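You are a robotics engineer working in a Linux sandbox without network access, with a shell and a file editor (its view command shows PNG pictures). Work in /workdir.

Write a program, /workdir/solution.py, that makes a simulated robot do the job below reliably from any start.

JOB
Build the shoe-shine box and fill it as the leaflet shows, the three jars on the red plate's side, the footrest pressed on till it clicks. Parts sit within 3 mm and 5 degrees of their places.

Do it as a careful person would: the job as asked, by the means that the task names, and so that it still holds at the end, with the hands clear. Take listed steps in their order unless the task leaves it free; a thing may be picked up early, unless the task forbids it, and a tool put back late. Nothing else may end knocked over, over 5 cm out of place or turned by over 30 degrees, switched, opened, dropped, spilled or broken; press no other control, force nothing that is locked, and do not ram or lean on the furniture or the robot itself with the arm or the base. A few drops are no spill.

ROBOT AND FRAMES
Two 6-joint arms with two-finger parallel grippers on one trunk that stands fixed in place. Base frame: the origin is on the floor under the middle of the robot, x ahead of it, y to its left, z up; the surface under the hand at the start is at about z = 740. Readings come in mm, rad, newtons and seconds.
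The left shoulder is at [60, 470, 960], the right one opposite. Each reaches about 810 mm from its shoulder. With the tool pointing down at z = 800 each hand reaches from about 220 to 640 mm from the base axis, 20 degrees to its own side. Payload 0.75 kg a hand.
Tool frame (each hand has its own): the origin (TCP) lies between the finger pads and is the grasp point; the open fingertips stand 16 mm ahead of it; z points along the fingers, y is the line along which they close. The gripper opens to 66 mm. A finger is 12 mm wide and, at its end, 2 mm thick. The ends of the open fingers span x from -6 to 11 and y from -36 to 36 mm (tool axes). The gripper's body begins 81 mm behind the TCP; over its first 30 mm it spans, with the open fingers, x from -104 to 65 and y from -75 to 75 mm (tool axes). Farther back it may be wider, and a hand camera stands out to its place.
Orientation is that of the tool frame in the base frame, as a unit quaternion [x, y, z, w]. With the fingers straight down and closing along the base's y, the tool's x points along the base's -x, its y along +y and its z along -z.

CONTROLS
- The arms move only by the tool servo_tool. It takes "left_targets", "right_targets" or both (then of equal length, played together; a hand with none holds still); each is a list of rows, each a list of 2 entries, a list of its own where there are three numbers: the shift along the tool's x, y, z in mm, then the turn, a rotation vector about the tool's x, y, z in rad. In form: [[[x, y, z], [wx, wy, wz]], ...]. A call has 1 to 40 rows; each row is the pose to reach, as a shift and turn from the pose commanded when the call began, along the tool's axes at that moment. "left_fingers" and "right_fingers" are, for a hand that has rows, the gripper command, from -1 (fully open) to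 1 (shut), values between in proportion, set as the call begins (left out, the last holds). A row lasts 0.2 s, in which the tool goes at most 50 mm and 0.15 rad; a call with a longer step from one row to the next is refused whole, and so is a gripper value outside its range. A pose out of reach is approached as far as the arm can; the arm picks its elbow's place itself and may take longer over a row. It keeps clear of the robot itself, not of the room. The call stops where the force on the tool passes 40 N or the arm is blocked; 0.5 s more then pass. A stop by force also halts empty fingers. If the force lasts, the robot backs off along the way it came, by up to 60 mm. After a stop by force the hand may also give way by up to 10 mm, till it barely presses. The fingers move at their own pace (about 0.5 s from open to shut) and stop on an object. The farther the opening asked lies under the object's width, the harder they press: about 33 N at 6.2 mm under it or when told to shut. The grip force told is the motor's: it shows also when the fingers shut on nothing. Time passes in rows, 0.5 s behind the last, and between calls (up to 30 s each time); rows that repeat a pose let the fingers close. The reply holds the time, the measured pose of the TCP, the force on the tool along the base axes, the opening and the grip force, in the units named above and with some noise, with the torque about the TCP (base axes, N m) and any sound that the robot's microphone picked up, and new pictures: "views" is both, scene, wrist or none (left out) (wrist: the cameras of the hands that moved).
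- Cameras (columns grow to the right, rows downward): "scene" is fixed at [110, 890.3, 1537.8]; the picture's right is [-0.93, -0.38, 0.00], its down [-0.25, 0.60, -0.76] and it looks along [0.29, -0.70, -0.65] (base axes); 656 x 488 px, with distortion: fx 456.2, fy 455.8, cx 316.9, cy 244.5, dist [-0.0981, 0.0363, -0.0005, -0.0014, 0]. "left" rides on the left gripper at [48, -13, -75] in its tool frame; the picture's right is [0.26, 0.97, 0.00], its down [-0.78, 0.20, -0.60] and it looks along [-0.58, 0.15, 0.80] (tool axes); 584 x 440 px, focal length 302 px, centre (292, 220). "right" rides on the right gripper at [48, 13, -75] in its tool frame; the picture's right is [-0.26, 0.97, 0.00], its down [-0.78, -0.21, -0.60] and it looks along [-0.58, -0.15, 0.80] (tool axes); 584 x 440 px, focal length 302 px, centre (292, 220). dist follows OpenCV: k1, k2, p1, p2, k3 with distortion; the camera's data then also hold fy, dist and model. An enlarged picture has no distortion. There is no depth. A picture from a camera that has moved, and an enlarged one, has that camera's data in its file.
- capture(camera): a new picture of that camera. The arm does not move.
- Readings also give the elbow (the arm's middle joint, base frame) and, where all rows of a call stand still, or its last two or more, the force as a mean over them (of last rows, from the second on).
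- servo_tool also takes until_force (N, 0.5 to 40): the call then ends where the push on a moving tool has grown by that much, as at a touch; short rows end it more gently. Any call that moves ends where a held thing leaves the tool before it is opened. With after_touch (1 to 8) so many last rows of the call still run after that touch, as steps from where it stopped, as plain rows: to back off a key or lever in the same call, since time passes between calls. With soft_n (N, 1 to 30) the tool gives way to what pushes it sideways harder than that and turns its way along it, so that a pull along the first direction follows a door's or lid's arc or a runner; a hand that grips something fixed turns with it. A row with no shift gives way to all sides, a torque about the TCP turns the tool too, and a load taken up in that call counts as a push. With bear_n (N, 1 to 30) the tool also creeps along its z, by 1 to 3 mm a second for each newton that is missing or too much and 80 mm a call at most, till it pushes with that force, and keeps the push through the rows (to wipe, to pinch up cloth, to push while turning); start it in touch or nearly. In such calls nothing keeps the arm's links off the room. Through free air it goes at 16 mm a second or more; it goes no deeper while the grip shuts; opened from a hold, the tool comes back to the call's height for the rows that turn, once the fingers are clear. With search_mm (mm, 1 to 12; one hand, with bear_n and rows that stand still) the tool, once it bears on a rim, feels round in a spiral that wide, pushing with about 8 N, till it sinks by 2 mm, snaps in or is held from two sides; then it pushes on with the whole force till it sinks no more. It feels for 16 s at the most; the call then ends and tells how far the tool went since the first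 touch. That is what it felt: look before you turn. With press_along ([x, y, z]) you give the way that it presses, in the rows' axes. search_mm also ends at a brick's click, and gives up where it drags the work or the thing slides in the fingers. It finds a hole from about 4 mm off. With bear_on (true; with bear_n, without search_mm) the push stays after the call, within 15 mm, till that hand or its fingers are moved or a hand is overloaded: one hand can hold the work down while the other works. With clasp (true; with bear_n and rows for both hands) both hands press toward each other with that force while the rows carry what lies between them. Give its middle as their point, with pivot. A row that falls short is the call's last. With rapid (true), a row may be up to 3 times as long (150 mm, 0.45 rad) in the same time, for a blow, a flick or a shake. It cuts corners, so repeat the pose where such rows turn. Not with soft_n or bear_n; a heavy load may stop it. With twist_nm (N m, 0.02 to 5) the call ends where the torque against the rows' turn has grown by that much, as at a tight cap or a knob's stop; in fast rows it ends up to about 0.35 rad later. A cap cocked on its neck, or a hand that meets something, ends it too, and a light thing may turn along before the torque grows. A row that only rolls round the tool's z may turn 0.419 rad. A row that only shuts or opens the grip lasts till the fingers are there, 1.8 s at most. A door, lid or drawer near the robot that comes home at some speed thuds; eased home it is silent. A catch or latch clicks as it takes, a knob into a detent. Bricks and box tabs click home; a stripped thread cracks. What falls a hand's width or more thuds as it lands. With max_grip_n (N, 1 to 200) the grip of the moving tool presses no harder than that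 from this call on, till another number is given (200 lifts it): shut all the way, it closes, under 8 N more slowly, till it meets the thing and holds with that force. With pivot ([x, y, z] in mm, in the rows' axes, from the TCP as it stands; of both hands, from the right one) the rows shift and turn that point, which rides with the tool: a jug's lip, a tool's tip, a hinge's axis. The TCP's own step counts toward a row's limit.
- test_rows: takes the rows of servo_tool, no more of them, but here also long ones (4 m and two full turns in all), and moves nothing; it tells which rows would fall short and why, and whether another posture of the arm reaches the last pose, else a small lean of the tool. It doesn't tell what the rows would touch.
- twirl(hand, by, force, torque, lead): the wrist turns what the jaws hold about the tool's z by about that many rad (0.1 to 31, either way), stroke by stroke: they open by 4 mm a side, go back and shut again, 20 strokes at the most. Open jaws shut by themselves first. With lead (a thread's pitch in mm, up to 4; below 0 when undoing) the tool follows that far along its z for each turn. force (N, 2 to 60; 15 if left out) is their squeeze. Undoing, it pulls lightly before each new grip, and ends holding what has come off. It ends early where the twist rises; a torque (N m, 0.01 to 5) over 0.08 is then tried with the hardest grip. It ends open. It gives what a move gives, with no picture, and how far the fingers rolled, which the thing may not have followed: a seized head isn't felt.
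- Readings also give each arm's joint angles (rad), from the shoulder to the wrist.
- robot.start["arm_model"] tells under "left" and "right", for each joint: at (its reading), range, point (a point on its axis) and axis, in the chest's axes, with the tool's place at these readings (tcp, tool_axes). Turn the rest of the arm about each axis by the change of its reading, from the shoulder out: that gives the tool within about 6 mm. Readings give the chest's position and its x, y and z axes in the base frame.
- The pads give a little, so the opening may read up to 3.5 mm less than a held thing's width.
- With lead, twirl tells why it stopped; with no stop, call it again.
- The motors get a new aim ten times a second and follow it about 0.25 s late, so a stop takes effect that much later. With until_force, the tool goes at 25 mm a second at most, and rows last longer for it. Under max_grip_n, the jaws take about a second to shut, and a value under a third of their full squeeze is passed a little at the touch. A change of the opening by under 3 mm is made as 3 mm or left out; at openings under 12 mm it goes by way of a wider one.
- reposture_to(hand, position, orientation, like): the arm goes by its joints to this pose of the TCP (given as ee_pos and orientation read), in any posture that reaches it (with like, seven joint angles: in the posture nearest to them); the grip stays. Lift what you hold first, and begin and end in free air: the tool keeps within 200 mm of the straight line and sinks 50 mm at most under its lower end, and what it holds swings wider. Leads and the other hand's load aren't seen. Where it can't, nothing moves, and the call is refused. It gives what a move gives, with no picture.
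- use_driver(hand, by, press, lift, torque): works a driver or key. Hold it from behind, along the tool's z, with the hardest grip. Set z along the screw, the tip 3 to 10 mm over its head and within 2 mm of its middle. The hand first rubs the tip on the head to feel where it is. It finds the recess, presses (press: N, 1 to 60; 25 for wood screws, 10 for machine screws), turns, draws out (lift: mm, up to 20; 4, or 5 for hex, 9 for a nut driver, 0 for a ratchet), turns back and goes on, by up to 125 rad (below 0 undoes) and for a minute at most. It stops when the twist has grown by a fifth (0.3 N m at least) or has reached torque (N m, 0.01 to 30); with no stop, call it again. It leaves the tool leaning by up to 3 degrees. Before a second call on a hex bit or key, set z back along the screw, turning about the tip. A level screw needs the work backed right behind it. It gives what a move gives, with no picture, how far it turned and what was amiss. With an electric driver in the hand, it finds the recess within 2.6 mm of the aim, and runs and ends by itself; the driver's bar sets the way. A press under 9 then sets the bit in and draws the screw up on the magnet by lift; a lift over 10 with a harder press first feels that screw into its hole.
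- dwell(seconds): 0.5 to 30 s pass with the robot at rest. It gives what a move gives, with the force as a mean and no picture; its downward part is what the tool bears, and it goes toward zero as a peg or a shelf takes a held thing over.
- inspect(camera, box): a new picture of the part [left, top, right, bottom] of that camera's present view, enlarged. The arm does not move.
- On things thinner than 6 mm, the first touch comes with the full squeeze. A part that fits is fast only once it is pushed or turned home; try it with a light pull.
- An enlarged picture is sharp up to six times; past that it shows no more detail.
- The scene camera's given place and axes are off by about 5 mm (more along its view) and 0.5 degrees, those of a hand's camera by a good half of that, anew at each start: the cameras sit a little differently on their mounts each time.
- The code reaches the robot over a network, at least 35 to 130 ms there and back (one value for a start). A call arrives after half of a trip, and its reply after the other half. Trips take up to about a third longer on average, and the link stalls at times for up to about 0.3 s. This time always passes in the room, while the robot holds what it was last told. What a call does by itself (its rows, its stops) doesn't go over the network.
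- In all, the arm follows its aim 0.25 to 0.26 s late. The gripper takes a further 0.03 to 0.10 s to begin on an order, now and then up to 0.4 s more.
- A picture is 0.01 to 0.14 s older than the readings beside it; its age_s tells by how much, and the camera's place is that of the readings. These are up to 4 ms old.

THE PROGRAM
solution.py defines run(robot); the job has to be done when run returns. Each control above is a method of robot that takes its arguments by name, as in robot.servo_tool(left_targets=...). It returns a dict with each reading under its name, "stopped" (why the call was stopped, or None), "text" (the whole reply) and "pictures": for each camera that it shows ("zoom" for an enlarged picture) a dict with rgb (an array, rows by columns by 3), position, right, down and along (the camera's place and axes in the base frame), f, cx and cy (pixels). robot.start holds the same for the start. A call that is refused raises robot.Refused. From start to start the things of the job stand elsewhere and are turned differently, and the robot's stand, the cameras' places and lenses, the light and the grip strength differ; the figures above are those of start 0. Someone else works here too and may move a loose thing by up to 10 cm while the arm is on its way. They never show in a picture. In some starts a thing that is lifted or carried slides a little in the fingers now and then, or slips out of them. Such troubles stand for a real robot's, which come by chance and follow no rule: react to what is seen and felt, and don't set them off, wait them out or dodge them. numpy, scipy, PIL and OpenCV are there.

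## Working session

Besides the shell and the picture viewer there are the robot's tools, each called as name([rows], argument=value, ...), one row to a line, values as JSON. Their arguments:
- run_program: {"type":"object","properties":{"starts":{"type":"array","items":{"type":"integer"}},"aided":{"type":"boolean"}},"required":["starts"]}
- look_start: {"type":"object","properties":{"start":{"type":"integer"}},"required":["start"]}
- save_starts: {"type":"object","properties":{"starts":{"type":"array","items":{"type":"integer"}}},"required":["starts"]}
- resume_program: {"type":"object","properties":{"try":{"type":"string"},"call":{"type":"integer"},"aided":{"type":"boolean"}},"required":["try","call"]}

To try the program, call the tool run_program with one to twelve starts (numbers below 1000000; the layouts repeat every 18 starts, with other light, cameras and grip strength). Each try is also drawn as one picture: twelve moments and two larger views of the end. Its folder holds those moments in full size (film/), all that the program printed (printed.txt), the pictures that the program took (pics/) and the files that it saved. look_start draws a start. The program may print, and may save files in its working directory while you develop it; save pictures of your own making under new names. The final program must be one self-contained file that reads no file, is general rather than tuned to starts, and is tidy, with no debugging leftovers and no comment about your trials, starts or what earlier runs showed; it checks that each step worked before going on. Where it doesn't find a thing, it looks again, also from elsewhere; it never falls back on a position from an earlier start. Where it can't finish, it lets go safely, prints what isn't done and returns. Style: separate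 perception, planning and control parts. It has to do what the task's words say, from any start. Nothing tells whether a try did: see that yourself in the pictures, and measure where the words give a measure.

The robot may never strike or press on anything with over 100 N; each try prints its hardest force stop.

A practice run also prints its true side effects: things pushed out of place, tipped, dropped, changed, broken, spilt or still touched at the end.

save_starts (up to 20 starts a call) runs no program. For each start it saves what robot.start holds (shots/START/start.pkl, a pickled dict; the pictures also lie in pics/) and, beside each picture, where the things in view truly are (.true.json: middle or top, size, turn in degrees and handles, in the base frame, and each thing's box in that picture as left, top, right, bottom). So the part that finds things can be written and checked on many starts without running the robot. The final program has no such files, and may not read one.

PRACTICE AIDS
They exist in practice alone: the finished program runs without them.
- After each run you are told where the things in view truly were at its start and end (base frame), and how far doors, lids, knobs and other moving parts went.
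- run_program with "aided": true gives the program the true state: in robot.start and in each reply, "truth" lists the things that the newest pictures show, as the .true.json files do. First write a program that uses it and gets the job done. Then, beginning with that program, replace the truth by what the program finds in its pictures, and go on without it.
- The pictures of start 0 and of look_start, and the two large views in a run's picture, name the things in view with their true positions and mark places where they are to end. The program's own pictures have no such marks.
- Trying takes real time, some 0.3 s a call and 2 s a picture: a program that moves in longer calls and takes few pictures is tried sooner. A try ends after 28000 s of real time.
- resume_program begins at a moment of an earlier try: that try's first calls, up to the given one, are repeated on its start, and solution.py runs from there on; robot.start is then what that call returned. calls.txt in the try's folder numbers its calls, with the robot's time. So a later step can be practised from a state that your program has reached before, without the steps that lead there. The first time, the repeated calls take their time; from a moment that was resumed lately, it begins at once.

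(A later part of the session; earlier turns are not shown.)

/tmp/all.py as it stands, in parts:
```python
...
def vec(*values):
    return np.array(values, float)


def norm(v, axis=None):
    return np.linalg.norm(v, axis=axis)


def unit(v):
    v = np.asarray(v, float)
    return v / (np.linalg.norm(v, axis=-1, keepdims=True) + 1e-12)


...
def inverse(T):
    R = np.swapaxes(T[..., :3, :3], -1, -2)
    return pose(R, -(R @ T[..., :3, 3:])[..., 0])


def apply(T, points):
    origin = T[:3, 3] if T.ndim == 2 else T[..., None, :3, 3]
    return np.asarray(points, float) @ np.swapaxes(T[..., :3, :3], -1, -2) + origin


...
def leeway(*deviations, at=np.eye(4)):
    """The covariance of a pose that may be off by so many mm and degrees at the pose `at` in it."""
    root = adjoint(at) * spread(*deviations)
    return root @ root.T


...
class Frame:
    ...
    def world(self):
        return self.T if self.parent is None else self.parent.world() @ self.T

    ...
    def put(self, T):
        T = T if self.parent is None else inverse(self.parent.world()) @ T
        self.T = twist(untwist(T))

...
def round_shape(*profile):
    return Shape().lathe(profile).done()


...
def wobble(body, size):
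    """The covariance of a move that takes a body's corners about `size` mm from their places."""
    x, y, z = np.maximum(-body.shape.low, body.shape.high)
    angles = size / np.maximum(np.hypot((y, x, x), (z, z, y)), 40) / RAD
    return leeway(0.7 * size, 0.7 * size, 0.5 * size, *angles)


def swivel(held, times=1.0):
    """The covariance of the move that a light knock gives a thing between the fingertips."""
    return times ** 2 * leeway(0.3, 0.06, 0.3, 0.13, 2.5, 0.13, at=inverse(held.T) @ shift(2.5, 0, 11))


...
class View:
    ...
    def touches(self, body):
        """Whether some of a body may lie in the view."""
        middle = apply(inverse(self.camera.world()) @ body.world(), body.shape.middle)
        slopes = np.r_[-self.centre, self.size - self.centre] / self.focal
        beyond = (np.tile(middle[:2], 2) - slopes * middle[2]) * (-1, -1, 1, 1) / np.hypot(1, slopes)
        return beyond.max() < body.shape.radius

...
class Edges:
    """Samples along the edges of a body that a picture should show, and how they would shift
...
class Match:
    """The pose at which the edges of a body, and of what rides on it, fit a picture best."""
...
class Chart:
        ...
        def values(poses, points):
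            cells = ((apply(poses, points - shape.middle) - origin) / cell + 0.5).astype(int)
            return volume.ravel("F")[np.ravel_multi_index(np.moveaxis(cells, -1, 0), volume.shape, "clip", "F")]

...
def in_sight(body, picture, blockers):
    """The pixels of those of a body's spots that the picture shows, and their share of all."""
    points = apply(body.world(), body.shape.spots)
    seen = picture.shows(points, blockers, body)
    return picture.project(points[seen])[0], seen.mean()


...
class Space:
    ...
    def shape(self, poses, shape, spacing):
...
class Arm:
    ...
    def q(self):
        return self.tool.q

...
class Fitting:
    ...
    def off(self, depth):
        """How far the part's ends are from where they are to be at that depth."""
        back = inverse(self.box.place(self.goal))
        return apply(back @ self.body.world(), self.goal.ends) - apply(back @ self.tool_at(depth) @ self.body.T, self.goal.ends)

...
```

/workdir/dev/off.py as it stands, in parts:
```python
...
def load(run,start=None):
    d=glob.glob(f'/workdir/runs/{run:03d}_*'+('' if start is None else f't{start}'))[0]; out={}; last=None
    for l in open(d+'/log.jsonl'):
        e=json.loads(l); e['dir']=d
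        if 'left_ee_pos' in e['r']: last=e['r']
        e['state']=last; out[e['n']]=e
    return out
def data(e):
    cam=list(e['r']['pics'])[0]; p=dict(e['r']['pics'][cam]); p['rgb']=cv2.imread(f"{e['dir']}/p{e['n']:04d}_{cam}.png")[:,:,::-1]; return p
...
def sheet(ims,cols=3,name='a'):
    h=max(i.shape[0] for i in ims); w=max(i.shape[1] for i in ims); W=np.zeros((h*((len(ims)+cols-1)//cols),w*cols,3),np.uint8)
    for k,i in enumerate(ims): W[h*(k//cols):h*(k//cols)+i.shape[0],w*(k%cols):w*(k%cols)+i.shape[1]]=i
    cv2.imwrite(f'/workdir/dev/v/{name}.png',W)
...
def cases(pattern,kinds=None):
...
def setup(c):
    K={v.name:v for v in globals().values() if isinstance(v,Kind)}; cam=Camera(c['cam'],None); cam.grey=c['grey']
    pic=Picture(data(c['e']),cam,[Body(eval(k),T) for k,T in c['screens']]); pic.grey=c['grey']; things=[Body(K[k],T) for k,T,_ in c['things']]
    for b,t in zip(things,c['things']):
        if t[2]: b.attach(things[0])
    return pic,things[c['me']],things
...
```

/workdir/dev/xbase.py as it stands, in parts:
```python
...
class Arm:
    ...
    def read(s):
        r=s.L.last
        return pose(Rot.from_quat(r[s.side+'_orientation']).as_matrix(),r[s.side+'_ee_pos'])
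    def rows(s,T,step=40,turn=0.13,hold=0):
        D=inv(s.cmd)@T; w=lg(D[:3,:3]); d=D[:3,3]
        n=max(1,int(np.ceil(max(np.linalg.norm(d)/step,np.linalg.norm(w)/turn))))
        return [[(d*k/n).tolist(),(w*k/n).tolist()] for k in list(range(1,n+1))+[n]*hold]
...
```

View /workdir/dev/v/a.png

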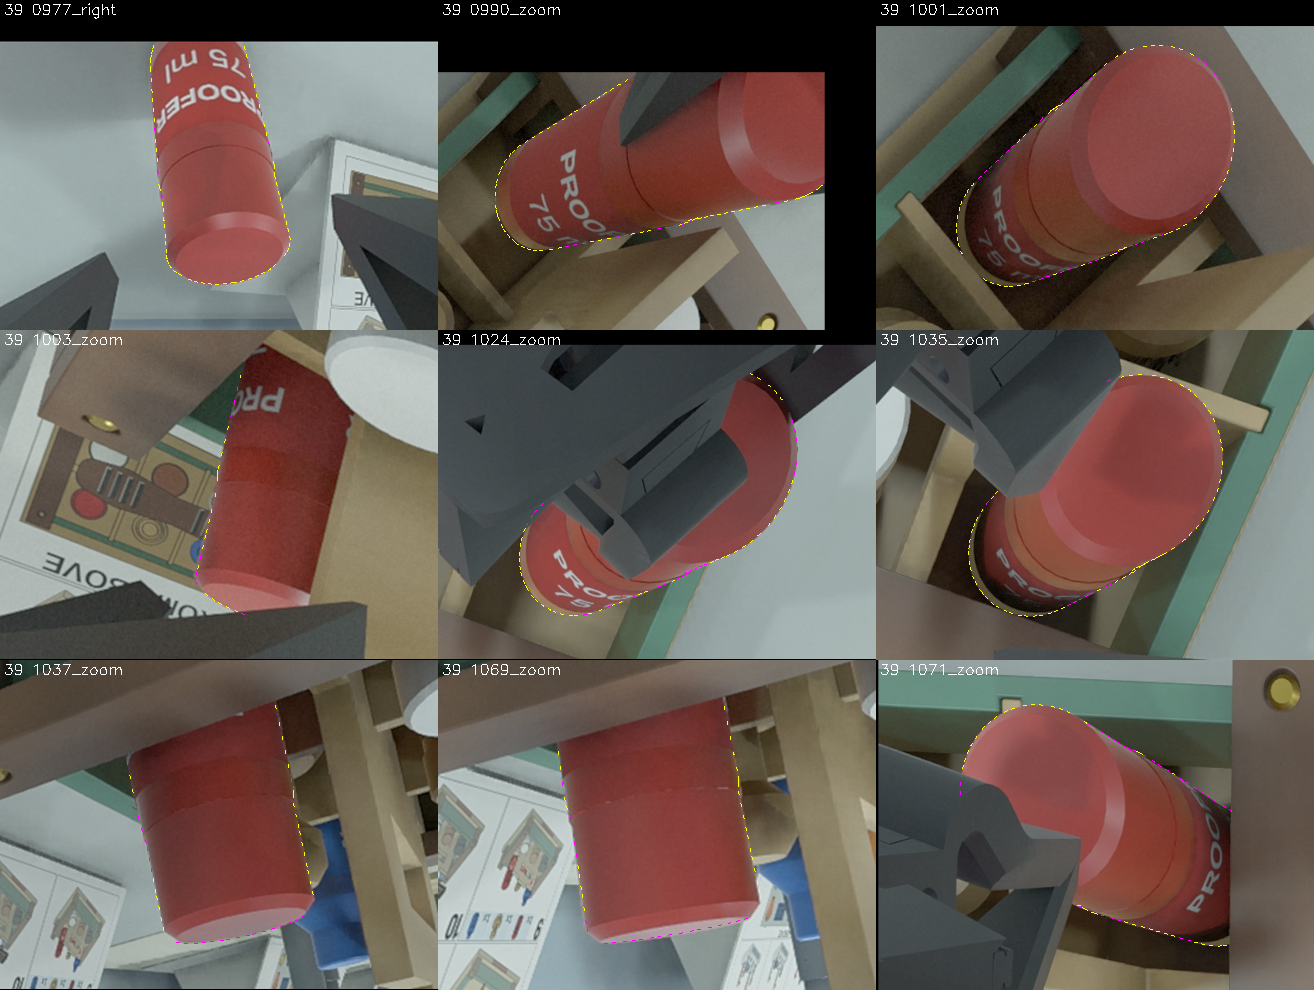

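```bash
cd /workdir; ls runs/029_start39 | grep -v "^p[0-9]\|^ck" ; grep -rhoi "[a-z ]*\(can\|brush\|bottle\|footrest\)[a-z ]*\"[^}]*}" shots/*/pics/*.true.json | cut -c1-200 | sort | awk '!s[$1 $2]++' | head; python3 - <<'E'
import json,glob
seen={}
for f in glob.glob('/workdir/shots/*/**/*.true.json',recursive=True)+glob.glob('/workdir/pics/**/*.true.json',recursive=True)+glob.glob('/workdir/runs/*/**/*.true.json',recursive=True):
    d=json.load(open(f))
    L=d if isinstance(d,list) else d.get('things',d)
    for t in L: seen.setdefault(t.get('name'),(f,t))
for n,(f,t) in seen.items(): print(n,t['size'],t['foot_top_z'])
E
cat dev/fitround.py | head -60; cat dev/off.py
```

```text
calls.txt
cases.pkl
edges.pkl
film
film.png
log.jsonl
pics
printed.txt
say.txt
search1091.pkl
search1121.pkl
search1167.pkl
search1253.pkl
search1299.pkl
search1415.pkl
see.txt
solution.py
box floor [290.0, 197.0, 20.0] [740.0, 760.0]
long green panel [233.0, 10.0, 46.0] [746.0, 792.0]
short green panel [139.0, 10.0, 46.0] [746.0, 792.0]
slotted divider [153.0, 6.0, 46.0] [746.0, 792.0]
brown rail [28.0, 190.0, 12.0] [740.0, 752.0]
handle board [247.0, 10.0, 135.0] [746.0, 881.0]
corner post [28.0, 28.0, 70.0] [740.0, 810.0]
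black cream jar [47.0, 47.0, 62.0] [740.0, 802.0]
white cream jar [47.0, 47.0, 62.0] [740.0, 802.0]
brown cream jar [47.0, 47.0, 62.0] [740.0, 802.0]
exec(open('/workdir/dev/off.py').read())
name=sys.argv[1]; kinds=[v for v in list(globals().values()) if isinstance(v,Kind) and name in v.name]; kinds=list(dict.fromkeys(kinds))
build,p0={'jar':(lambda p:((0,p[0]),(p[1],p[2]),(p[3],p[2]),(p[3],23.5),(p[4],23.5),(62,p[5])),[20.5,1.5,22.3,47,60.5,22]),
 'bottle':(lambda p:((0,p[0]),(p[1],p[2]),(p[3],p[2]),(p[4],p[5]),(p[6]-p[7],p[5]),(p[6],p[5]-p[7])),[19.5,2,21.5,72,82,12,103,1]),
 'can':(lambda p:((0,p[0]),(p[1],p[2]),(p[7]*3,p[2]),(p[7]*3+4,p[6]),(p[3]-p[4],p[6]),(p[3],p[5])),[19,2.3,22,102,2,19.5,21,22]),
 'brush':(lambda p:((0,p[0]),(p[1],p[0]),(p[1],p[2]),(p[3],p[2]),(p[4],p[5]),(p[4],p[6]),(p[7],p[6]),(p[8],p[9]),(p[10],p[9]),(p[11],p[12])),[20.5,18,22.5,27,30,20,9,54,60,14.5,74,82,9.5])}[name]
C=list(cases('026*',[name])); rng=np.random.default_rng(0); rng.shuffle(C); D=[]; cnt={}
for c in C:
    key=(c['zoom'],c['held'])
    if cnt.get(key,0)>={(1,1):12,(1,0):6,(0,0):14,(0,1):3}[key]: continue
    pic,b,things=setup(c); loose=c['doubt']+(wobble(b,3) if c['held'] else level_doubt(b.world(),3,.4,.3,3)); m=Match(b,pic,loose,things)
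    if m.count>25 and m.support>.33: b.put(m.T); cnt[key]=cnt.get(key,0)+1; D.append((pic,b,[t for t in things if pic.touches(t)],wobble(b,.8) if c['held'] else level_doubt(b.world(),.8,.25,.15,1),c['id']))
def score(p,move=False):
    sh=round_shape(*build(p)); out=[]
    for pic,b,things,doubt,_ in D:
        b.shape=sh; m=Match(b,pic,doubt,things); out.append(m.support)
        if move: b.put(m.T)
    return np.mean(out) if not move else out
p=np.array(p0,float); print(cnt,score(p))
for step in (1,.6,.4,.25):
    for k in range(len(p)):
        e=np.eye(len(p))[k]*step; s=[score(p+g*e) if (p+g*e).min()>.1 else 0 for g in (-1,0,1)]; cur=s[0]-2*s[1]+s[2]
        p+=e*(np.clip((s[0]-s[2])/2/cur,-1,1) if cur<0 else np.argmax(s)-1)
    s=score(p,True); print(name,p.round(1),np.mean(s).round(3),np.sort(s)[:5].round(2),flush=True)
ims=[crop(pic,Match(b,pic,doubt,things),200,i) for pic,b,things,doubt,i in D]; sheet(ims[:18],9,name)
# offline helpers on top of the real code
import glob,json,pickle,sys,time
exec(compile(''.join(open(f).read() for f in sorted(glob.glob('/workdir/src/*.py'))),'/tmp/all.py','exec'))
open('/tmp/all.py','w').write(''.join(open(f).read() for f in sorted(glob.glob('/workdir/src/*.py'))))
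np.set_printoptions(suppress=True,linewidth=200,precision=2)
def load(run,start=None):
    d=glob.glob(f'/workdir/runs/{run:03d}_*'+('' if start is None else f't{start}'))[0]; out={}; last=None
    for l in open(d+'/log.jsonl'):
        e=json.loads(l); e['dir']=d
        if 'left_ee_pos' in e['r']: last=e['r']
        e['state']=last; out[e['n']]=e
    return out
def data(e):
    cam=list(e['r']['pics'])[0]; p=dict(e['r']['pics'][cam]); p['rgb']=cv2.imread(f"{e['dir']}/p{e['n']:04d}_{cam}.png")[:,:,::-1]; return p
def draw(pic,bodies,blockers,k=1,text='',gain=1.3):
    im=(255*(pic.smooth.clip(0,255)/255.)**(1/gain)).astype(np.uint8)[:,:,::-1].copy()
    if k!=1: im=cv2.resize(im,None,fx=k,fy=k,interpolation=cv2.INTER_CUBIC)
    for b in bodies:
        E=Edges(pic,b,b.world(),blockers)
        if not len(E): continue
        o,c=E.nearest(2)
        for u,t,a,w in zip(E.pixels,E.along,o,c):
            p,q=[tuple((((u+s*1.2*t+.5)*k-.5)*16).round().astype(int)) for s in(-1,1)]
            cv2.line(im,p,q,(0,255,255) if abs(a)<1 and w>.3 else (255,0,255),1,cv2.LINE_8,4)
    cv2.putText(im,text,(3,14),0,0.5,(255,255,255)); return im
def sheet(ims,cols=3,name='a'):
    h=max(i.shape[0] for i in ims); w=max(i.shape[1] for i in ims); W=np.zeros((h*((len(ims)+cols-1)//cols),w*cols,3),np.uint8)
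    for k,i in enumerate(ims): W[h*(k//cols):h*(k//cols)+i.shape[0],w*(k%cols):w*(k%cols)+i.shape[1]]=i
    cv2.imwrite(f'/workdir/dev/v/{name}.png',W)
def truth(start):
    seen={}
    for c in ['scene','left','right']:
        for t in json.load(open(f'/workdir/shots/{start%18}/pics/000_{c}.true.json'))['things']: seen[(t['name'],tuple(t['centre']))]=t
    return list(seen.values())
class Fake:
    Refused=Exception
    def __init__(s,r): s.start=r
exec(open('/workdir/dev/rec.py').read().split('def checkpoint')[0])
def cases(pattern,kinds=None):
    for d in sorted(glob.glob('/workdir/runs/'+pattern)):
        if not os.path.exists(d+'/cases.pkl'): continue
        f=open(d+'/cases.pkl','rb'); L={}
        for l in open(d+'/log.jsonl'):
            if '"pics": {"' in l: e=json.loads(l); e['dir']=d; L[e['n']]=e
        while 1:
            try: c=pickle.load(f)
            except EOFError: break
            if c['n'] in L and c['me']>=0 and (kinds is None or any(k in c['kind'] for k in kinds)): c['e']=L[c['n']]; c['id']='%s:%d'%(d.split('start')[-1],c['n']); c['zoom']=c['e']['call']=='inspect'; yield c
def setup(c):
    K={v.name:v for v in globals().values() if isinstance(v,Kind)}; cam=Camera(c['cam'],None); cam.grey=c['grey']
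    pic=Picture(data(c['e']),cam,[Body(eval(k),T) for k,T in c['screens']]); pic.grey=c['grey']; things=[Body(K[k],T) for k,T,_ in c['things']]
    for b,t in zip(things,c['things']):
        if t[2]: b.attach(things[0])
    return pic,things[c['me']],things
def crop(pic,m,k=330,text='',marks=True):
    px=np.vstack([e.pixels for e in m.edges]); c=(px.min(0)+px.max(0))/2; s=k/(np.ptp(px,axis=0).max()*1.25+10); A=np.array([[s,0,k/2-s*c[0]],[0,s,k/2-s*c[1]]])
    im=cv2.warpAffine((255*(pic.smooth.clip(0,255)/255.)**.65).astype(np.uint8)[:,:,::-1],A,(k,k),flags=cv2.INTER_CUBIC)
    for u,t,w in zip(px,np.vstack([e.along for e in m.edges]),m.fits if marks else []):
        p,q=[tuple(((A@np.r_[u+g*1.5/s*t,1])*16).round().astype(int)) for g in(-1,1)]; cv2.line(im,p,q,(0,255,255) if w>.3 else (255,0,255),1,cv2.LINE_8,4)
    cv2.putText(im,text,(3,14),0,.45,(255,255,255)); return im
```

```bash
cd /workdir; cat src/e_vision.py
```

```text
# ======================================================================================
# Perception: pictures, colours and edges
# ======================================================================================

REMOTE = 1000.0


def ramp(x, zero, one):
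    return np.clip((x - zero) / (one - zero), 0, 1)


def colour_share(colour, tint, shaded=False):
    """How well tints (log RGB, less the table's) go with a named colour, from 0 to 1."""
    red, yellow, light = tint[..., 0] - tint[..., 1], tint[..., 1] - tint[..., 2], tint.max(-1)
    if colour == "tan":
        return ramp(yellow, 0.08, 0.16) * ramp(red, 0.0, 0.06) * ramp(yellow - 1.2 * red, -0.04, 0.04)
    if colour == "walnut":
        return (ramp(red, 0.04, 0.12) * ramp(red, 0.48, 0.40) * ramp(yellow, -0.08, 0.0)
                * ramp(yellow - 1.2 * red, 0.04, -0.04))
    if colour == "brown":
        return ramp(red, 0.35, 0.43) * ramp(red, 0.8, 0.68) * ramp(yellow, 0.06, 0.16)
    if colour == "red":
        return ramp(red, 0.5, 0.75) * ramp(yellow, 0.4, 0.25)
    if colour == "green":
        return ramp(red, -0.08, -0.2) * ramp(yellow, -0.12, -0.02)
    if colour == "blue":
        return ramp(red, -0.15, -0.3) * ramp(yellow, -0.2, -0.35)
    if colour == "black":
        return ramp(light, -0.35, -0.7) * ramp(np.abs(red), 0.28, 0.18) * ramp(yellow - red / 3, 0.14, 0.04)
    return ramp(np.hypot(red, yellow), 0.2, 0.12) * ramp(light, *((-1.0, -0.4) if shaded else (-0.15, 0.35)))


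def table_tint(pictures):
    """The log RGB of the commonest light grey in these pictures."""
    tints = np.vstack([np.log(p.smooth[::4, ::4].reshape(-1, 3) + 8) for p in pictures])
    tints = tints[tints[:, 1] > np.log(70)]
    hues, centre = np.diff(tints, axis=1), vec(0.12, -0.04)
    for radius in (0.16, 0.1, 0.07, 0.05, 0.05):
        near = norm(hues - centre, 1) < radius
        if near.any():
            centre = np.median(hues[near], axis=0)
    return np.median(tints[norm(hues - centre, 1).argsort()[:len(hues) // 6]], axis=0).astype(np.float32)


class Camera(Frame):
    def __init__(self, T, parent):
        super().__init__(T, parent)
        self.grey = np.log(np.float32([118, 133, 128]))


class View:
    """A camera with its lens, and the robot's own parts that may screen things from it."""

    def __init__(self, camera, screens, focal=FOCAL, centre=PICTURE_SIZE / 2, size=PICTURE_SIZE):
        self.camera, self.screens = camera, screens
        self.focal, self.centre, self.size = focal, centre - 0.5, size

    def project(self, points):
        """Pixels and depths of points in the base frame."""
        local = apply(inverse(self.camera.world()), points)
        depth = np.maximum(local[..., 2], 1e-3)
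        return local[..., :2] / depth[..., None] * self.focal + self.centre, depth

    def holds(self, pixels, border=4):
        return ((pixels > border) & (pixels < self.size - 1 - border)).all(-1)

    def touches(self, body):
        """Whether some of a body may lie in the view."""
        middle = apply(inverse(self.camera.world()) @ body.world(), body.shape.middle)
        slopes = np.r_[-self.centre, self.size - self.centre] / self.focal
        beyond = (np.tile(middle[:2], 2) - slopes * middle[2]) * (-1, -1, 1, 1) / np.hypot(1, slopes)
        return beyond.max() < body.shape.radius

    def frame(self, points):
        """The part of the view to enlarge for some points, or None if the whole does as well."""
        pixels, depth = self.project(points)
        pixels = pixels[self.holds(pixels) & (depth > 15)]
        if not len(pixels):
            return None
        share = max(0.25, ((np.ptp(pixels, axis=0) + 50 * self.focal / depth.mean()) / self.size).max())
        half = share * self.size / 2
        middle = np.clip((pixels.min(0) + pixels.max(0)) / 2, half, self.size - half)
        return np.r_[middle - half, middle + half].round().astype(int).tolist() if share < 0.75 else None

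    def shows(self, points, blockers, but=None):
        """Which of the points are in sight."""
        pixels, depth = self.project(points)
        seen = self.holds(pixels) & (depth > 15)
        seen[seen] = ~hidden(points[seen], self.camera.world()[:3, 3],
                             [b for b in blockers + self.screens if b is not but])
        return seen


class Picture(View):
    def __init__(self, data, camera, screens):
        self.smooth = cv2.GaussianBlur(np.asarray(data["rgb"], np.float32), (0, 0), 0.7)
        self.grain = 0.3 + 2.0 * float(np.median(np.abs(np.diff(self.smooth[::3], axis=1))))
        super().__init__(camera, screens, data["f"], vec(data["cx"], data["cy"]), vec(*self.smooth.shape[1::-1]))
        self.relight(camera.grey)

    def keep(self, belief):
        """Cuts the picture loose from the moving camera, so that it can be used later on."""
        still = Camera(np.eye(4), self.camera)
        belief.add(still, np.zeros(6))
        belief.attach(still, None)
        self.camera = still
        self.screens = [Body(b.kind, inverse(still.world()) @ b.world(), still) for b in self.screens]
        return self

    def sight(self, bodies):
        """For each pixel, the depth of the nearest of some bodies as a share of REMOTE, or 1."""
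        pixels = np.stack(np.meshgrid(*(np.arange(1.5, n, 4) for n in self.size)), -1)
        rays = np.dstack([(pixels - self.centre) / self.focal, np.ones(pixels.shape[:2])])
        T = self.camera.world()
        points, shares = apply(T, REMOTE * rays.reshape(-1, 3)), np.ones(rays.size // 3, np.float32)
        for body, back, near in rays_near(points, T[:3, 3], bodies):
            free = body.shape.free_share(apply(back, points[near]), apply(back, T[:3, 3]))
            shares[near] = np.minimum(shares[near], free)
        shares = cv2.erode(shares.reshape(rays.shape[:2]).clip(0, 1), np.ones((3, 3), np.uint8))
        return cv2.resize(shares, self.smooth.shape[1::-1], interpolation=cv2.INTER_NEAREST)

    def beside(self, bodies):
        """Which pixels show none of the bodies."""
        return self.sight(bodies) >= 1

    def unscreened(self):
        return self.beside(self.screens)

    def sample(self, pixels):
        pixels = pixels.astype(np.float32)
        return cv2.remap(self.smooth, pixels[..., 0], pixels[..., 1], cv2.INTER_CUBIC,
                         borderMode=cv2.BORDER_REPLICATE).clip(0, None)

    def relight(self, grey):
        """Takes the table's usual tint in this camera, and allows for this picture's exposure."""
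        tints = np.log(self.smooth[::4, ::4].reshape(-1, 3) + 8) - grey
        table = tints[(norm(np.diff(tints), 1) < 0.06) & (np.abs(tints[:, 1]) < 0.45), 1]
        self.grey = grey + np.float32(np.median(table) if len(table) > 0.1 * len(tints) else 0)

    def tint(self, rgb):
        return np.log(rgb + 8) - self.grey


def rays_near(points, eye, bodies):
    """For each body that some of the rays from the eye to the points pass: it, its inverse pose, those rays."""
    rays = points - eye
    for body in bodies:
        T = body.world()
        middle = apply(T, body.shape.middle) - eye
        along = np.clip(rays @ middle / (rays * rays).sum(1), 0, 1)
        near = np.flatnonzero(norm(along[:, None] * rays - middle, 1) < body.shape.radius)
        if len(near):
            yield body, inverse(T), near


def hidden(points, eye, blockers):
    """Which points have one of the blockers between them and the eye."""
    result = np.zeros(len(points), bool)
    for body, back, near in rays_near(points, eye, blockers):
        near = near[~result[near]]
        result[near] = body.shape.crossing(apply(back, points[near]), apply(back, eye)) > 1.5
    return result


class Edges:
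    """Samples along the edges of a body that a picture should show, and how they would shift
    in it with a move of the body's `carrier`."""

    def __init__(self, picture, body, blockers, carrier):
        self.picture, self.kind = picture, body.kind
        T, camera = body.world(), picture.camera.world()
        eye = apply(inverse(T), camera[:3, 3])
        points, tangents, outward, edge = body.shape.contour(eye)
        pixels, depth = picture.project(apply(T, points))
        along = (picture.project(apply(T, points + 0.1 * tangents))[0] - pixels) * 10
        length = norm(along, 1)
        length *= picture.holds(pixels) & (depth > 15) & (length > 0.25 * picture.focal / depth)
        density = 1.2 / np.sqrt(np.bincount(edge, length)[edge] + 10)
        k = np.flatnonzero(np.diff(np.floor(np.cumsum(length * density) + 0.5), prepend=0))
        k = k[body.shape.crossing(points[k] + 0.05 * outward[k], eye) < 0.3]
        if body.kind.round:
            k = k[body.shape.crossing(points[k] + 0.3 * outward[k], 2 * points[k] - eye) < 0.3]
        k = k[picture.shows(apply(T, points[k]), blockers, body)]

        self.points, self.pixels, self.edge, self.scale = points[k], pixels[k], edge[k], picture.focal / depth[k]
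        self.along = unit(along[k])
        across = self.along[:, ::-1] * (-1, 1)
        ray = (self.pixels - picture.centre) / picture.focal
        slope = np.c_[across, -(across * ray).sum(1)] * self.scale[:, None] @ camera[:3, :3].T @ T[:3, :3]
        sign = np.where((slope * outward[k]).sum(1, keepdims=True) < 0, -1, 1)
        self.across = sign * across
        self.J = sign * np.c_[slope, np.cross(self.points, slope)] @ adjoint(inverse(T) @ carrier.world())
        self.bias = 0.2 ** 2 + ((body.kind.roughness + 0.13 * (carrier is not body)) * self.scale) ** 2

    def __len__(self):
        return len(self.edge)

    def promise(self):
        """The information about the body's pose that these edges would give."""
        weight = 1 / (np.bincount(self.edge)[self.edge] * self.bias + 0.5 ** 2)
        return self.J.T @ (self.J * weight[:, None])

    def crowded(self):
        """Which samples have another edge so close beside them that the two blur into one."""
        apart = self.pixels[:, None] - self.pixels
        return ((np.abs((apart * self.across).sum(2)) < 2.5) & (np.abs((apart * self.along).sum(2)) < 10)
                & (np.abs(self.across @ self.across.T) > 0.95) & (self.edge[:, None] != self.edge)).any(1)

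    def steps(self, reach, shifts=0.0):
        """Offsets across each sample, every half pixel, and how clear a step of colour lies there."""
        pad = 6
        offsets = np.arange(-2 * reach - pad - 1, 2 * reach + pad + 2) / 2
        line = self.pixels[:, None] + np.add.outer(shifts, offsets)[..., None] * self.across[:, None]
        rgb = sum(self.picture.sample(line + t * self.along[:, None]) for t in (-1.5, 0, 1.5)) / 3
        slope = norm(rgb[:, 2:] - rgb[:, :-2], 2)
        before, peak, after = (slope[:, pad + k:slope.shape[1] - pad + k] for k in (-1, 0, 1))
        rise = peak - 0.6 * np.minimum(slope[:, :-2 * pad], slope[:, 2 * pad:])
        inside = rgb[:, pad - 3:-pad - 5]
        faint = self.picture.grain + 0.012 * inside.mean(2)
        clear = ramp(rise / faint, 0.7, 2.5) * (0.7 + 0.3 * ramp(rise / faint, 2.5, 10))
        clear *= (peak > before) & (peak >= after)
        coloured = (self.points[:, 2:] > self.kind.band[0]) & (self.points[:, 2:] < self.kind.band[1])
        share = colour_share(self.kind.colour, self.picture.tint(inside), shaded=True)
        clear *= 0.3 + 0.7 * np.sqrt(np.where(coloured, share, 0.55))
        summit = 0.25 * (before - after) / np.minimum(before - 2 * peak + after, -1e-6)
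        return offsets[pad + 1:-pad - 1] + summit, clear

    def nearest(self, reach, shifts):
        """The offset of the likeliest step near each shifted sample, and its weight."""
        offsets, clear = self.steps(reach, shifts)
        best = (clear * np.exp(-0.5 * (offsets / (0.5 * reach)) ** 2)).argmax(1)
        rows = np.arange(len(self))
        return offsets[rows, best].clip(-reach, reach), clear[rows, best]


def consensus(J, clear, reach, rng):
    """The unit-normal errors x at which most samples, shifted by J x pixels, meet a step."""
    x = rng.normal(size=(1500, J.shape[1])) * 1.2
    x[0] = 0
    rows = np.arange(len(J)) * (clear.shape[1] + 2)
    worth = min(1.0, 60 / len(J))
    shape = np.linalg.inv(np.linalg.cholesky(J.T @ J / len(J) + np.eye(J.shape[1]) * reach ** 2 / 200))
    for width in np.geomspace(max(reach / 7, 1.0), 0.7, 5):
        radius = int(4 * width)
        padded = np.pad(clear, ((0, 0), (radius, radius)))
        score = np.max([padded[:, k:k + clear.shape[1]] * np.exp(-0.5 * ((k - radius) / (2 * width)) ** 2)
                        for k in range(2 * radius + 1)], axis=0)
        score = np.pad(score, ((0, 0), (1, 1))).ravel().astype(np.float32)
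        columns = (2 * (x @ J.T + reach) + 1.5).clip(0, clear.shape[1] + 1).astype(int)
        order = np.argsort(0.5 * (x * x).sum(1) - worth * score[rows + columns].sum(1))
        best = x[order[:40]]
        x = np.repeat(best, 20, axis=0) + rng.normal(size=(800, J.shape[1])) @ shape * (0.5 * width)
        x[:40] = best
    return best[0]


class Match:
    """The pose at which the edges of a body, and of what rides on it, fit a picture best."""

    def __init__(self, body, picture, doubt, things, start=None):
        self.body, self.picture, self.things = body, picture, things
        self.start = self.T = body.world() if start is None else start
        self.information, self.pull = np.zeros((6, 6)), np.zeros(6)
        self.support, self.count, self.strain = 0.0, 0, 0.0
        values, vectors = np.linalg.eigh(doubt)
        self.root = vectors * np.sqrt(values.clip(1e-12, None))
        self.x, self.edges, self.traced = np.zeros(6), [], None
        for reach in self._search():
            self._refine(reach)

    @property
    def good(self):
        """Whether more of the edges fit than would by chance."""
        return self.count >= 12 and self.strain < 6 and self.support > self.body.kind.chance + self.count ** -0.5

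    def detail_evidence(self):
        """How much the picture speaks for the details that tell the body from its look-alike turns."""
        if not self.support:
            return 0.0
        telling = self.body.kind.details.query(self._gather(lambda edges: edges.points))[0] < 0.01
        return (self.fits[telling] - 0.35).sum()

    def _trace(self):
        """Finds the edges anew if the body has moved much; gives how far it has moved since."""
        if self.traced is not None:
            moved = untwist(inverse(self.traced) @ self.T)
            if norm(moved[:3]) + norm(moved[3:]) * self.body.shape.radius < 1.5:
                return moved
        kept, self.traced = self.body.T, self.T
        self.body.put(self.T)
        members = [self.body] + [b for b in self.things if b.parent is self.body]
        found = [Edges(self.picture, b, self.things, self.body) for b in members if self.picture.touches(b)]
        self.body.T = kept
        self.edges = [edges for edges in found if len(edges)]
        self.count = sum(map(len, self.edges))
        return np.zeros(6)

    def _gather(self, what):
        return np.concatenate([what(edges) for edges in self.edges])

    def _move(self, x):
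        self.x, self.strain = x, float(norm(x))
        self.T = self.start @ twist(self.root @ x)

    def _search(self):
        self._trace()
        if self.count < 6:
            return ()
        J = self._gather(lambda edges: edges.J) @ self.root
        reach = int(min(3 * np.percentile(norm(J, 1), 90) + 2, 70))
        if reach <= 3:
            return 3, 2
        some = slice(None, None, 1 + self.count // 220)
        clear = self._gather(lambda edges: edges.steps(reach)[1])
        self._move(consensus(J[some], clear[some], reach, np.random.default_rng(0)))
        return (5, 3, 2) if reach > 12 else (3, 2)

    def _refine(self, reach):
        moved = self._trace()
        if not self.count:
            self.support = 0.0
            return
        J, scale = self._gather(lambda edges: edges.J), self._gather(lambda edges: edges.scale)
        reach = int(reach * max(1, np.median(scale) / 3))
        offsets, clear = self._gather(lambda edges: np.c_[edges.nearest(reach, edges.J @ moved)]).T
        noise = self._gather(lambda edges: 0.35 + 0.6 * edges.crowded)
        labels = np.concatenate([edges.edge + 10000 * n for n, edges in enumerate(self.edges)])
        member = (labels == np.unique(labels)[:, None]).astype(float)
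        bias = member @ self._gather(lambda edges: edges.bias) / member.sum(1)
        A, step = np.c_[J, offsets], np.zeros(6)
        for width in np.geomspace(reach, 1.0, 4):
            misfit = (offsets - J @ self.root @ step) / np.maximum(width, 2 * np.sqrt(bias @ member))
            weight = clear / (1 + misfit ** 2) ** 2 / noise ** 2
            sums = (member * weight) @ A
            normal = A.T @ (A * weight[:, None]) - sums.T @ (sums / (member @ weight + 1 / bias)[:, None])
            step = np.linalg.solve(self.root.T @ normal[:6, :6] @ self.root + np.eye(6),
                                   self.root.T @ normal[:6, 6] - self.x)
        self.fits = clear * np.exp(-0.5 * misfit ** 2)
        self.support = float(self.fits.mean())
        self.information = normal[:6, :6]
        self.pull = normal[:6, 6] - self.information @ self.root @ step
        self._move(self.x + step)
```

```bash
cd /workdir; cat > dev/r1.py <<'E'
exec(open('/workdir/dev/off.py').read())
name=sys.argv[1]; C=list(cases(sys.argv[2],[name])); rows=[]
for c in C:
    T=c['things'][c['me']][1]; eye=apply(inverse(T),c['cam'][:3,3]); d=eye-vec(0,0,50); f=list(c['e']['r']['pics'].values())[0]['f']
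    rows.append((c,np.degrees(np.arctan2(d[2],np.hypot(*d[:2]))),f/norm(d)))
ims=[]
rows.sort(key=lambda r:-r[2]*np.cos(np.radians(r[1]))**2)
for c,el,sc in rows[:60]:
    pic,b,things=setup(c)
    if in_sight(b,pic,things)[1]<.8: continue
    # virtual camera looking at the thing's middle, axis up
    T=b.world(); cam=c['cam']; mid=apply(T,b.shape.middle); z=unit(mid-cam[:3,3]); x=unit(np.cross(z,T[:3,2])); R=np.c_[x,np.cross(z,x),z]; F=5.2*norm(mid-cam[:3,3])
    K=np.array([[pic.focal,0,pic.centre[0]],[0,pic.focal,pic.centre[1]],[0,0,1]]); V=np.array([[F,0,160],[0,F,310],[0,0,1]])
    H=K@cam[:3,:3].T@R@np.linalg.inv(V); im=cv2.warpPerspective(data(c['e'])['rgb'][:,:,::-1].copy(),H,(320,620),flags=cv2.WARP_INVERSE_MAP|cv2.INTER_CUBIC)
    im=(255*(im/255.)**.65).astype(np.uint8)
    if len(sys.argv)>3:
        e=Edges(pic,b,[],b); p=np.c_[e.pixels,np.ones(len(e))]@np.linalg.inv(H).T
        for u in p[:,:2]/p[:,2:]: cv2.circle(im,tuple((u*16).round().astype(int)),10,(0,255,255),-1,cv2.LINE_AA,4)
    cv2.putText(im,'%s el%.0f %.1f'%(c['id'],el,sc),(3,14),0,.5,(255,255,255)); ims.append(im)
    if len(ims)==5: break
sheet(ims,5)
E
python3 dev/r1.py can '02[689]*' 1
```

```text
(no output)
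```

View /workdir/dev/v/a.png

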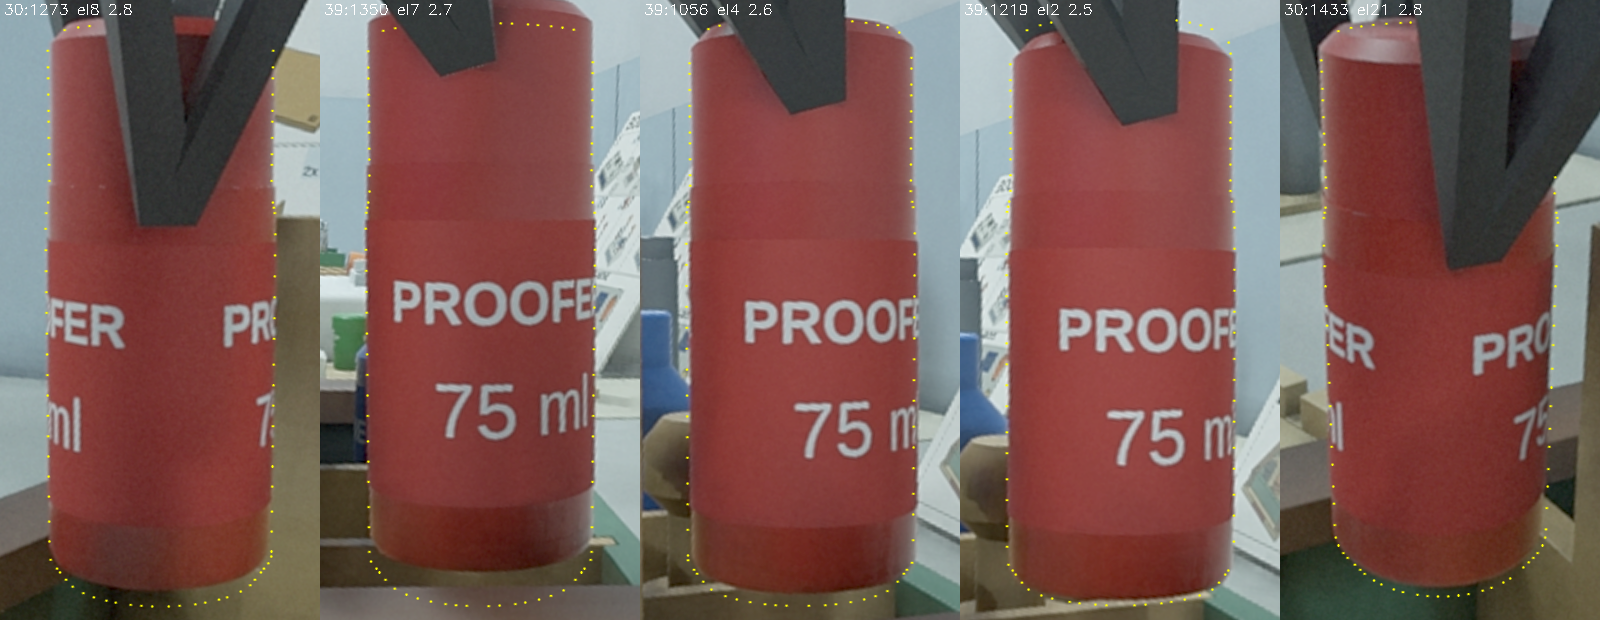

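```bash
cd /workdir; cat > dev/r2.py <<'E'
# profile fit of round things from high-res, low-elevation views: r2.py name runs
exec(open('/workdir/dev/off.py').read())
name=sys.argv[1]
build,p0={'jar':(lambda p:((0,p[0]),(p[1],p[2]),(p[3],p[2]),(p[3],p[6]),(p[7]-p[4],p[6]),(p[7],p[5])),[21,1.5,22.5,46.8,1.7,22,23.5,62]),
 'bottle':(lambda p:((0,p[0]),(p[1],p[2]),(p[3],p[2]),(p[4],p[5]),(p[6]-p[7],p[5]),(p[6],p[5]-p[7])),[20,2,21.8,72.5,83,11.8,102,1.2]),
 'can':(lambda p:((0,p[0]),(p[1],p[2]),(68,p[2]),(70,p[6]),(p[3]-p[4],p[6]),(p[3],p[5])),[20.3,1.5,21.8,100.5,3,18,21.3]),
 'brush':(lambda p:((0,p[0]),(p[1],p[0]),(p[1],p[2]),(p[3],p[2]),(p[4],p[5]),(p[4],p[6]),(p[7],p[6]),(p[8],p[9]),(p[10],p[9]),(p[11],p[12])),[19.5,19,22.6,28.2,30,20.8,8.9,55,60.8,14.8,73,80.8,8.1])}[name]
rows=[]
for c in cases(sys.argv[2],[name]):
    T=c['things'][c['me']][1]; eye=apply(inverse(T),c['cam'][:3,3]); d=eye-vec(0,0,40); f=list(c['e']['r']['pics'].values())[0]['f']
    rows.append((c,np.degrees(np.arctan2(d[2],np.hypot(*d[:2]))),f/norm(d)))
rows.sort(key=lambda r:-r[2]*np.cos(np.radians(r[1]))**1.5); D=[]; per={}
sh=round_shape(*build(p0))
for c,el,sc in rows[:250]:
    key=(c['id'].split(':')[0],c['n']//40)
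    if per.get(key,0)>=2: continue
    pic,b,things=setup(c)
    if in_sight(b,pic,things)[1]<.65: continue
    b.shape=sh; doubt=c['doubt']+leeway(.3,.3,2.5,.5,.5,.1)+(swivel(b) if 0 else 0); m=Match(b,pic,doubt+wobble(b,2),things)
    if m.support<.4: continue
    b.put(m.T); per[key]=per.get(key,0)+1; D.append((pic,b,[t for t in things if pic.touches(t)],doubt,'%s el%.0f'%(c['id'],el)))
    if len(D)==22: break
def score(p,move=False):
    sh=round_shape(*build(p)); out=[]
    for pic,b,things,doubt,_ in D:
        b.shape=sh; m=Match(b,pic,wobble(b,.7),things); out.append(m.support)
        if move: b.put(m.T)
    return np.mean(out) if not move else out
p=np.array(p0,float); print(len(D),score(p))
for step in (1.2,.7,.4,.25):
    for k in range(len(p)):
        e=np.eye(len(p))[k]*step; s=[score(p+g*e) if (p+g*e).min()>.1 else 0 for g in (-1,0,1)]; cur=s[0]-2*s[1]+s[2]
        p+=e*(np.clip((s[0]-s[2])/2/cur,-1,1) if cur<0 else np.argmax(s)-1)
    s=score(p,True); print(name,p.round(1),np.mean(s).round(3),np.sort(s)[:5].round(2),flush=True)
ims=[]
for pic,b,things,doubt,i in D[:6]:
    T=b.world(); cam=pic.camera.world(); mid=apply(T,b.shape.middle); z=unit(mid-cam[:3,3]); x=unit(np.cross(z,T[:3,2])); R=np.c_[x,np.cross(z,x),z]; F=4.2*norm(mid-cam[:3,3]); hh=int(b.shape.high[2]*4.2+70)
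    K=np.array([[pic.focal,0,pic.centre[0]],[0,pic.focal,pic.centre[1]],[0,0,1]]); V=np.array([[F,0,120],[0,F,hh/2],[0,0,1]])
    H=K@cam[:3,:3].T@R@np.linalg.inv(V); im=cv2.warpPerspective(pic.smooth[:,:,::-1].copy(),H,(240,hh),flags=cv2.WARP_INVERSE_MAP|cv2.INTER_CUBIC)
    im=(255*(im.clip(0,255)/255.)**.65).astype(np.uint8); e=Edges(pic,b,[],b); q=np.c_[e.pixels,np.ones(len(e))]@np.linalg.inv(H).T
    for u in q[:,:2]/q[:,2:]: cv2.circle(im,tuple((u*16).round().astype(int)),8,(0,255,255),-1,cv2.LINE_AA,4)
    cv2.putText(im,i,(3,14),0,.5,(255,255,255)); ims.append(im)
sheet(ims,6,name)
E
(timeout 550 python3 dev/r2.py can '02[6-9]*'; timeout 280 python3 dev/r2.py bottle '02[6-9]*') > /tmp/a.txt 2>&1 & (timeout 280 python3 dev/r2.py brush '02[6-9]*'; timeout 280 python3 dev/r2.py jar '02[6-9]*') > /tmp/b.txt 2>&1; wait; cat /tmp/a.txt /tmp/b.txt; python3 -c "
import cv2,numpy as np
I=[cv2.imread('/workdir/dev/v/%s.png'%n) for n in ('can','bottle','brush','jar')]
cv2.imwrite('/workdir/dev/v/a.png',np.vstack([np.pad(i,((0,0),(0,1440-i.shape[1]),(0,0))) for i in I]))"
```

```text
22 0.6223057134328364
can [ 20.4   2.2  21.8 101.4   1.8  17.1  21.1] 0.639 [0.42 0.55 0.55 0.58 0.59]
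can [ 20.    2.5  21.8 101.3   1.6  16.4  21. ] 0.646 [0.45 0.5  0.59 0.59 0.6 ]
can [ 19.6   2.9  21.8 101.3   1.5  16.5  21. ] 0.648 [0.44 0.49 0.59 0.6  0.6 ]
can [ 19.7   2.8  21.8 101.2   1.2  16.3  21.1] 0.652 [0.43 0.5  0.59 0.6  0.6 ]
22 0.6496996632359199
bottle [ 21.1   3.2  21.7  73.3  84.2  11.8 101.8   1.8] 0.658 [0.52 0.56 0.58 0.61 0.62]
bottle [ 20.4   2.5  21.7  73.2  84.7  11.9 102.    1.1] 0.68 [0.54 0.57 0.6  0.62 0.64]
bottle [ 20.6   2.9  21.7  73.4  84.7  11.9 101.9   1.5] 0.674 [0.52 0.56 0.59 0.61 0.62]
bottle [ 20.6   2.9  21.7  73.2  84.6  11.7 102.    1.5] 0.678 [0.53 0.59 0.59 0.61 0.63]
22 0.6781030093634165
brush [19.3 19.  22.5 28.5 29.9 21.1  8.9 54.8 61.  14.8 72.8 80.6  8. ] 0.679 [0.47 0.47 0.52 0.57 0.57]
brush [19.1 19.1 22.5 28.5 30.  21.   9.  54.5 60.9 14.9 73.  80.4  7.9] 0.688 [0.49 0.5  0.51 0.56 0.61]
brush [18.7 19.  22.5 28.4 30.2 20.6  9.  54.5 60.5 14.9 72.8 80.   8.1] 0.694 [0.51 0.51 0.52 0.59 0.61]
brush [18.7 18.7 22.5 28.4 30.2 20.6  9.  54.3 60.6 14.9 72.7 80.1  7.9] 0.695 [0.53 0.53 0.54 0.6  0.6 ]
22 0.710073462669606
jar [20.4  2.2 22.5 47.1  1.9 22.1 23.4 62.1] 0.712 [0.44 0.5  0.52 0.58 0.59]
jar [20.1  2.2 22.6 47.5  1.2 22.  23.3 62.2] 0.722 [0.42 0.53 0.53 0.58 0.59]
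jar [20.5  2.4 22.7 47.4  1.3 21.6 23.4 62.3] 0.734 [0.42 0.55 0.58 0.59 0.6 ]
jar [20.5  2.5 22.7 47.4  1.6 21.9 23.5 62.4] 0.735 [0.41 0.56 0.57 0.59 0.59]
```

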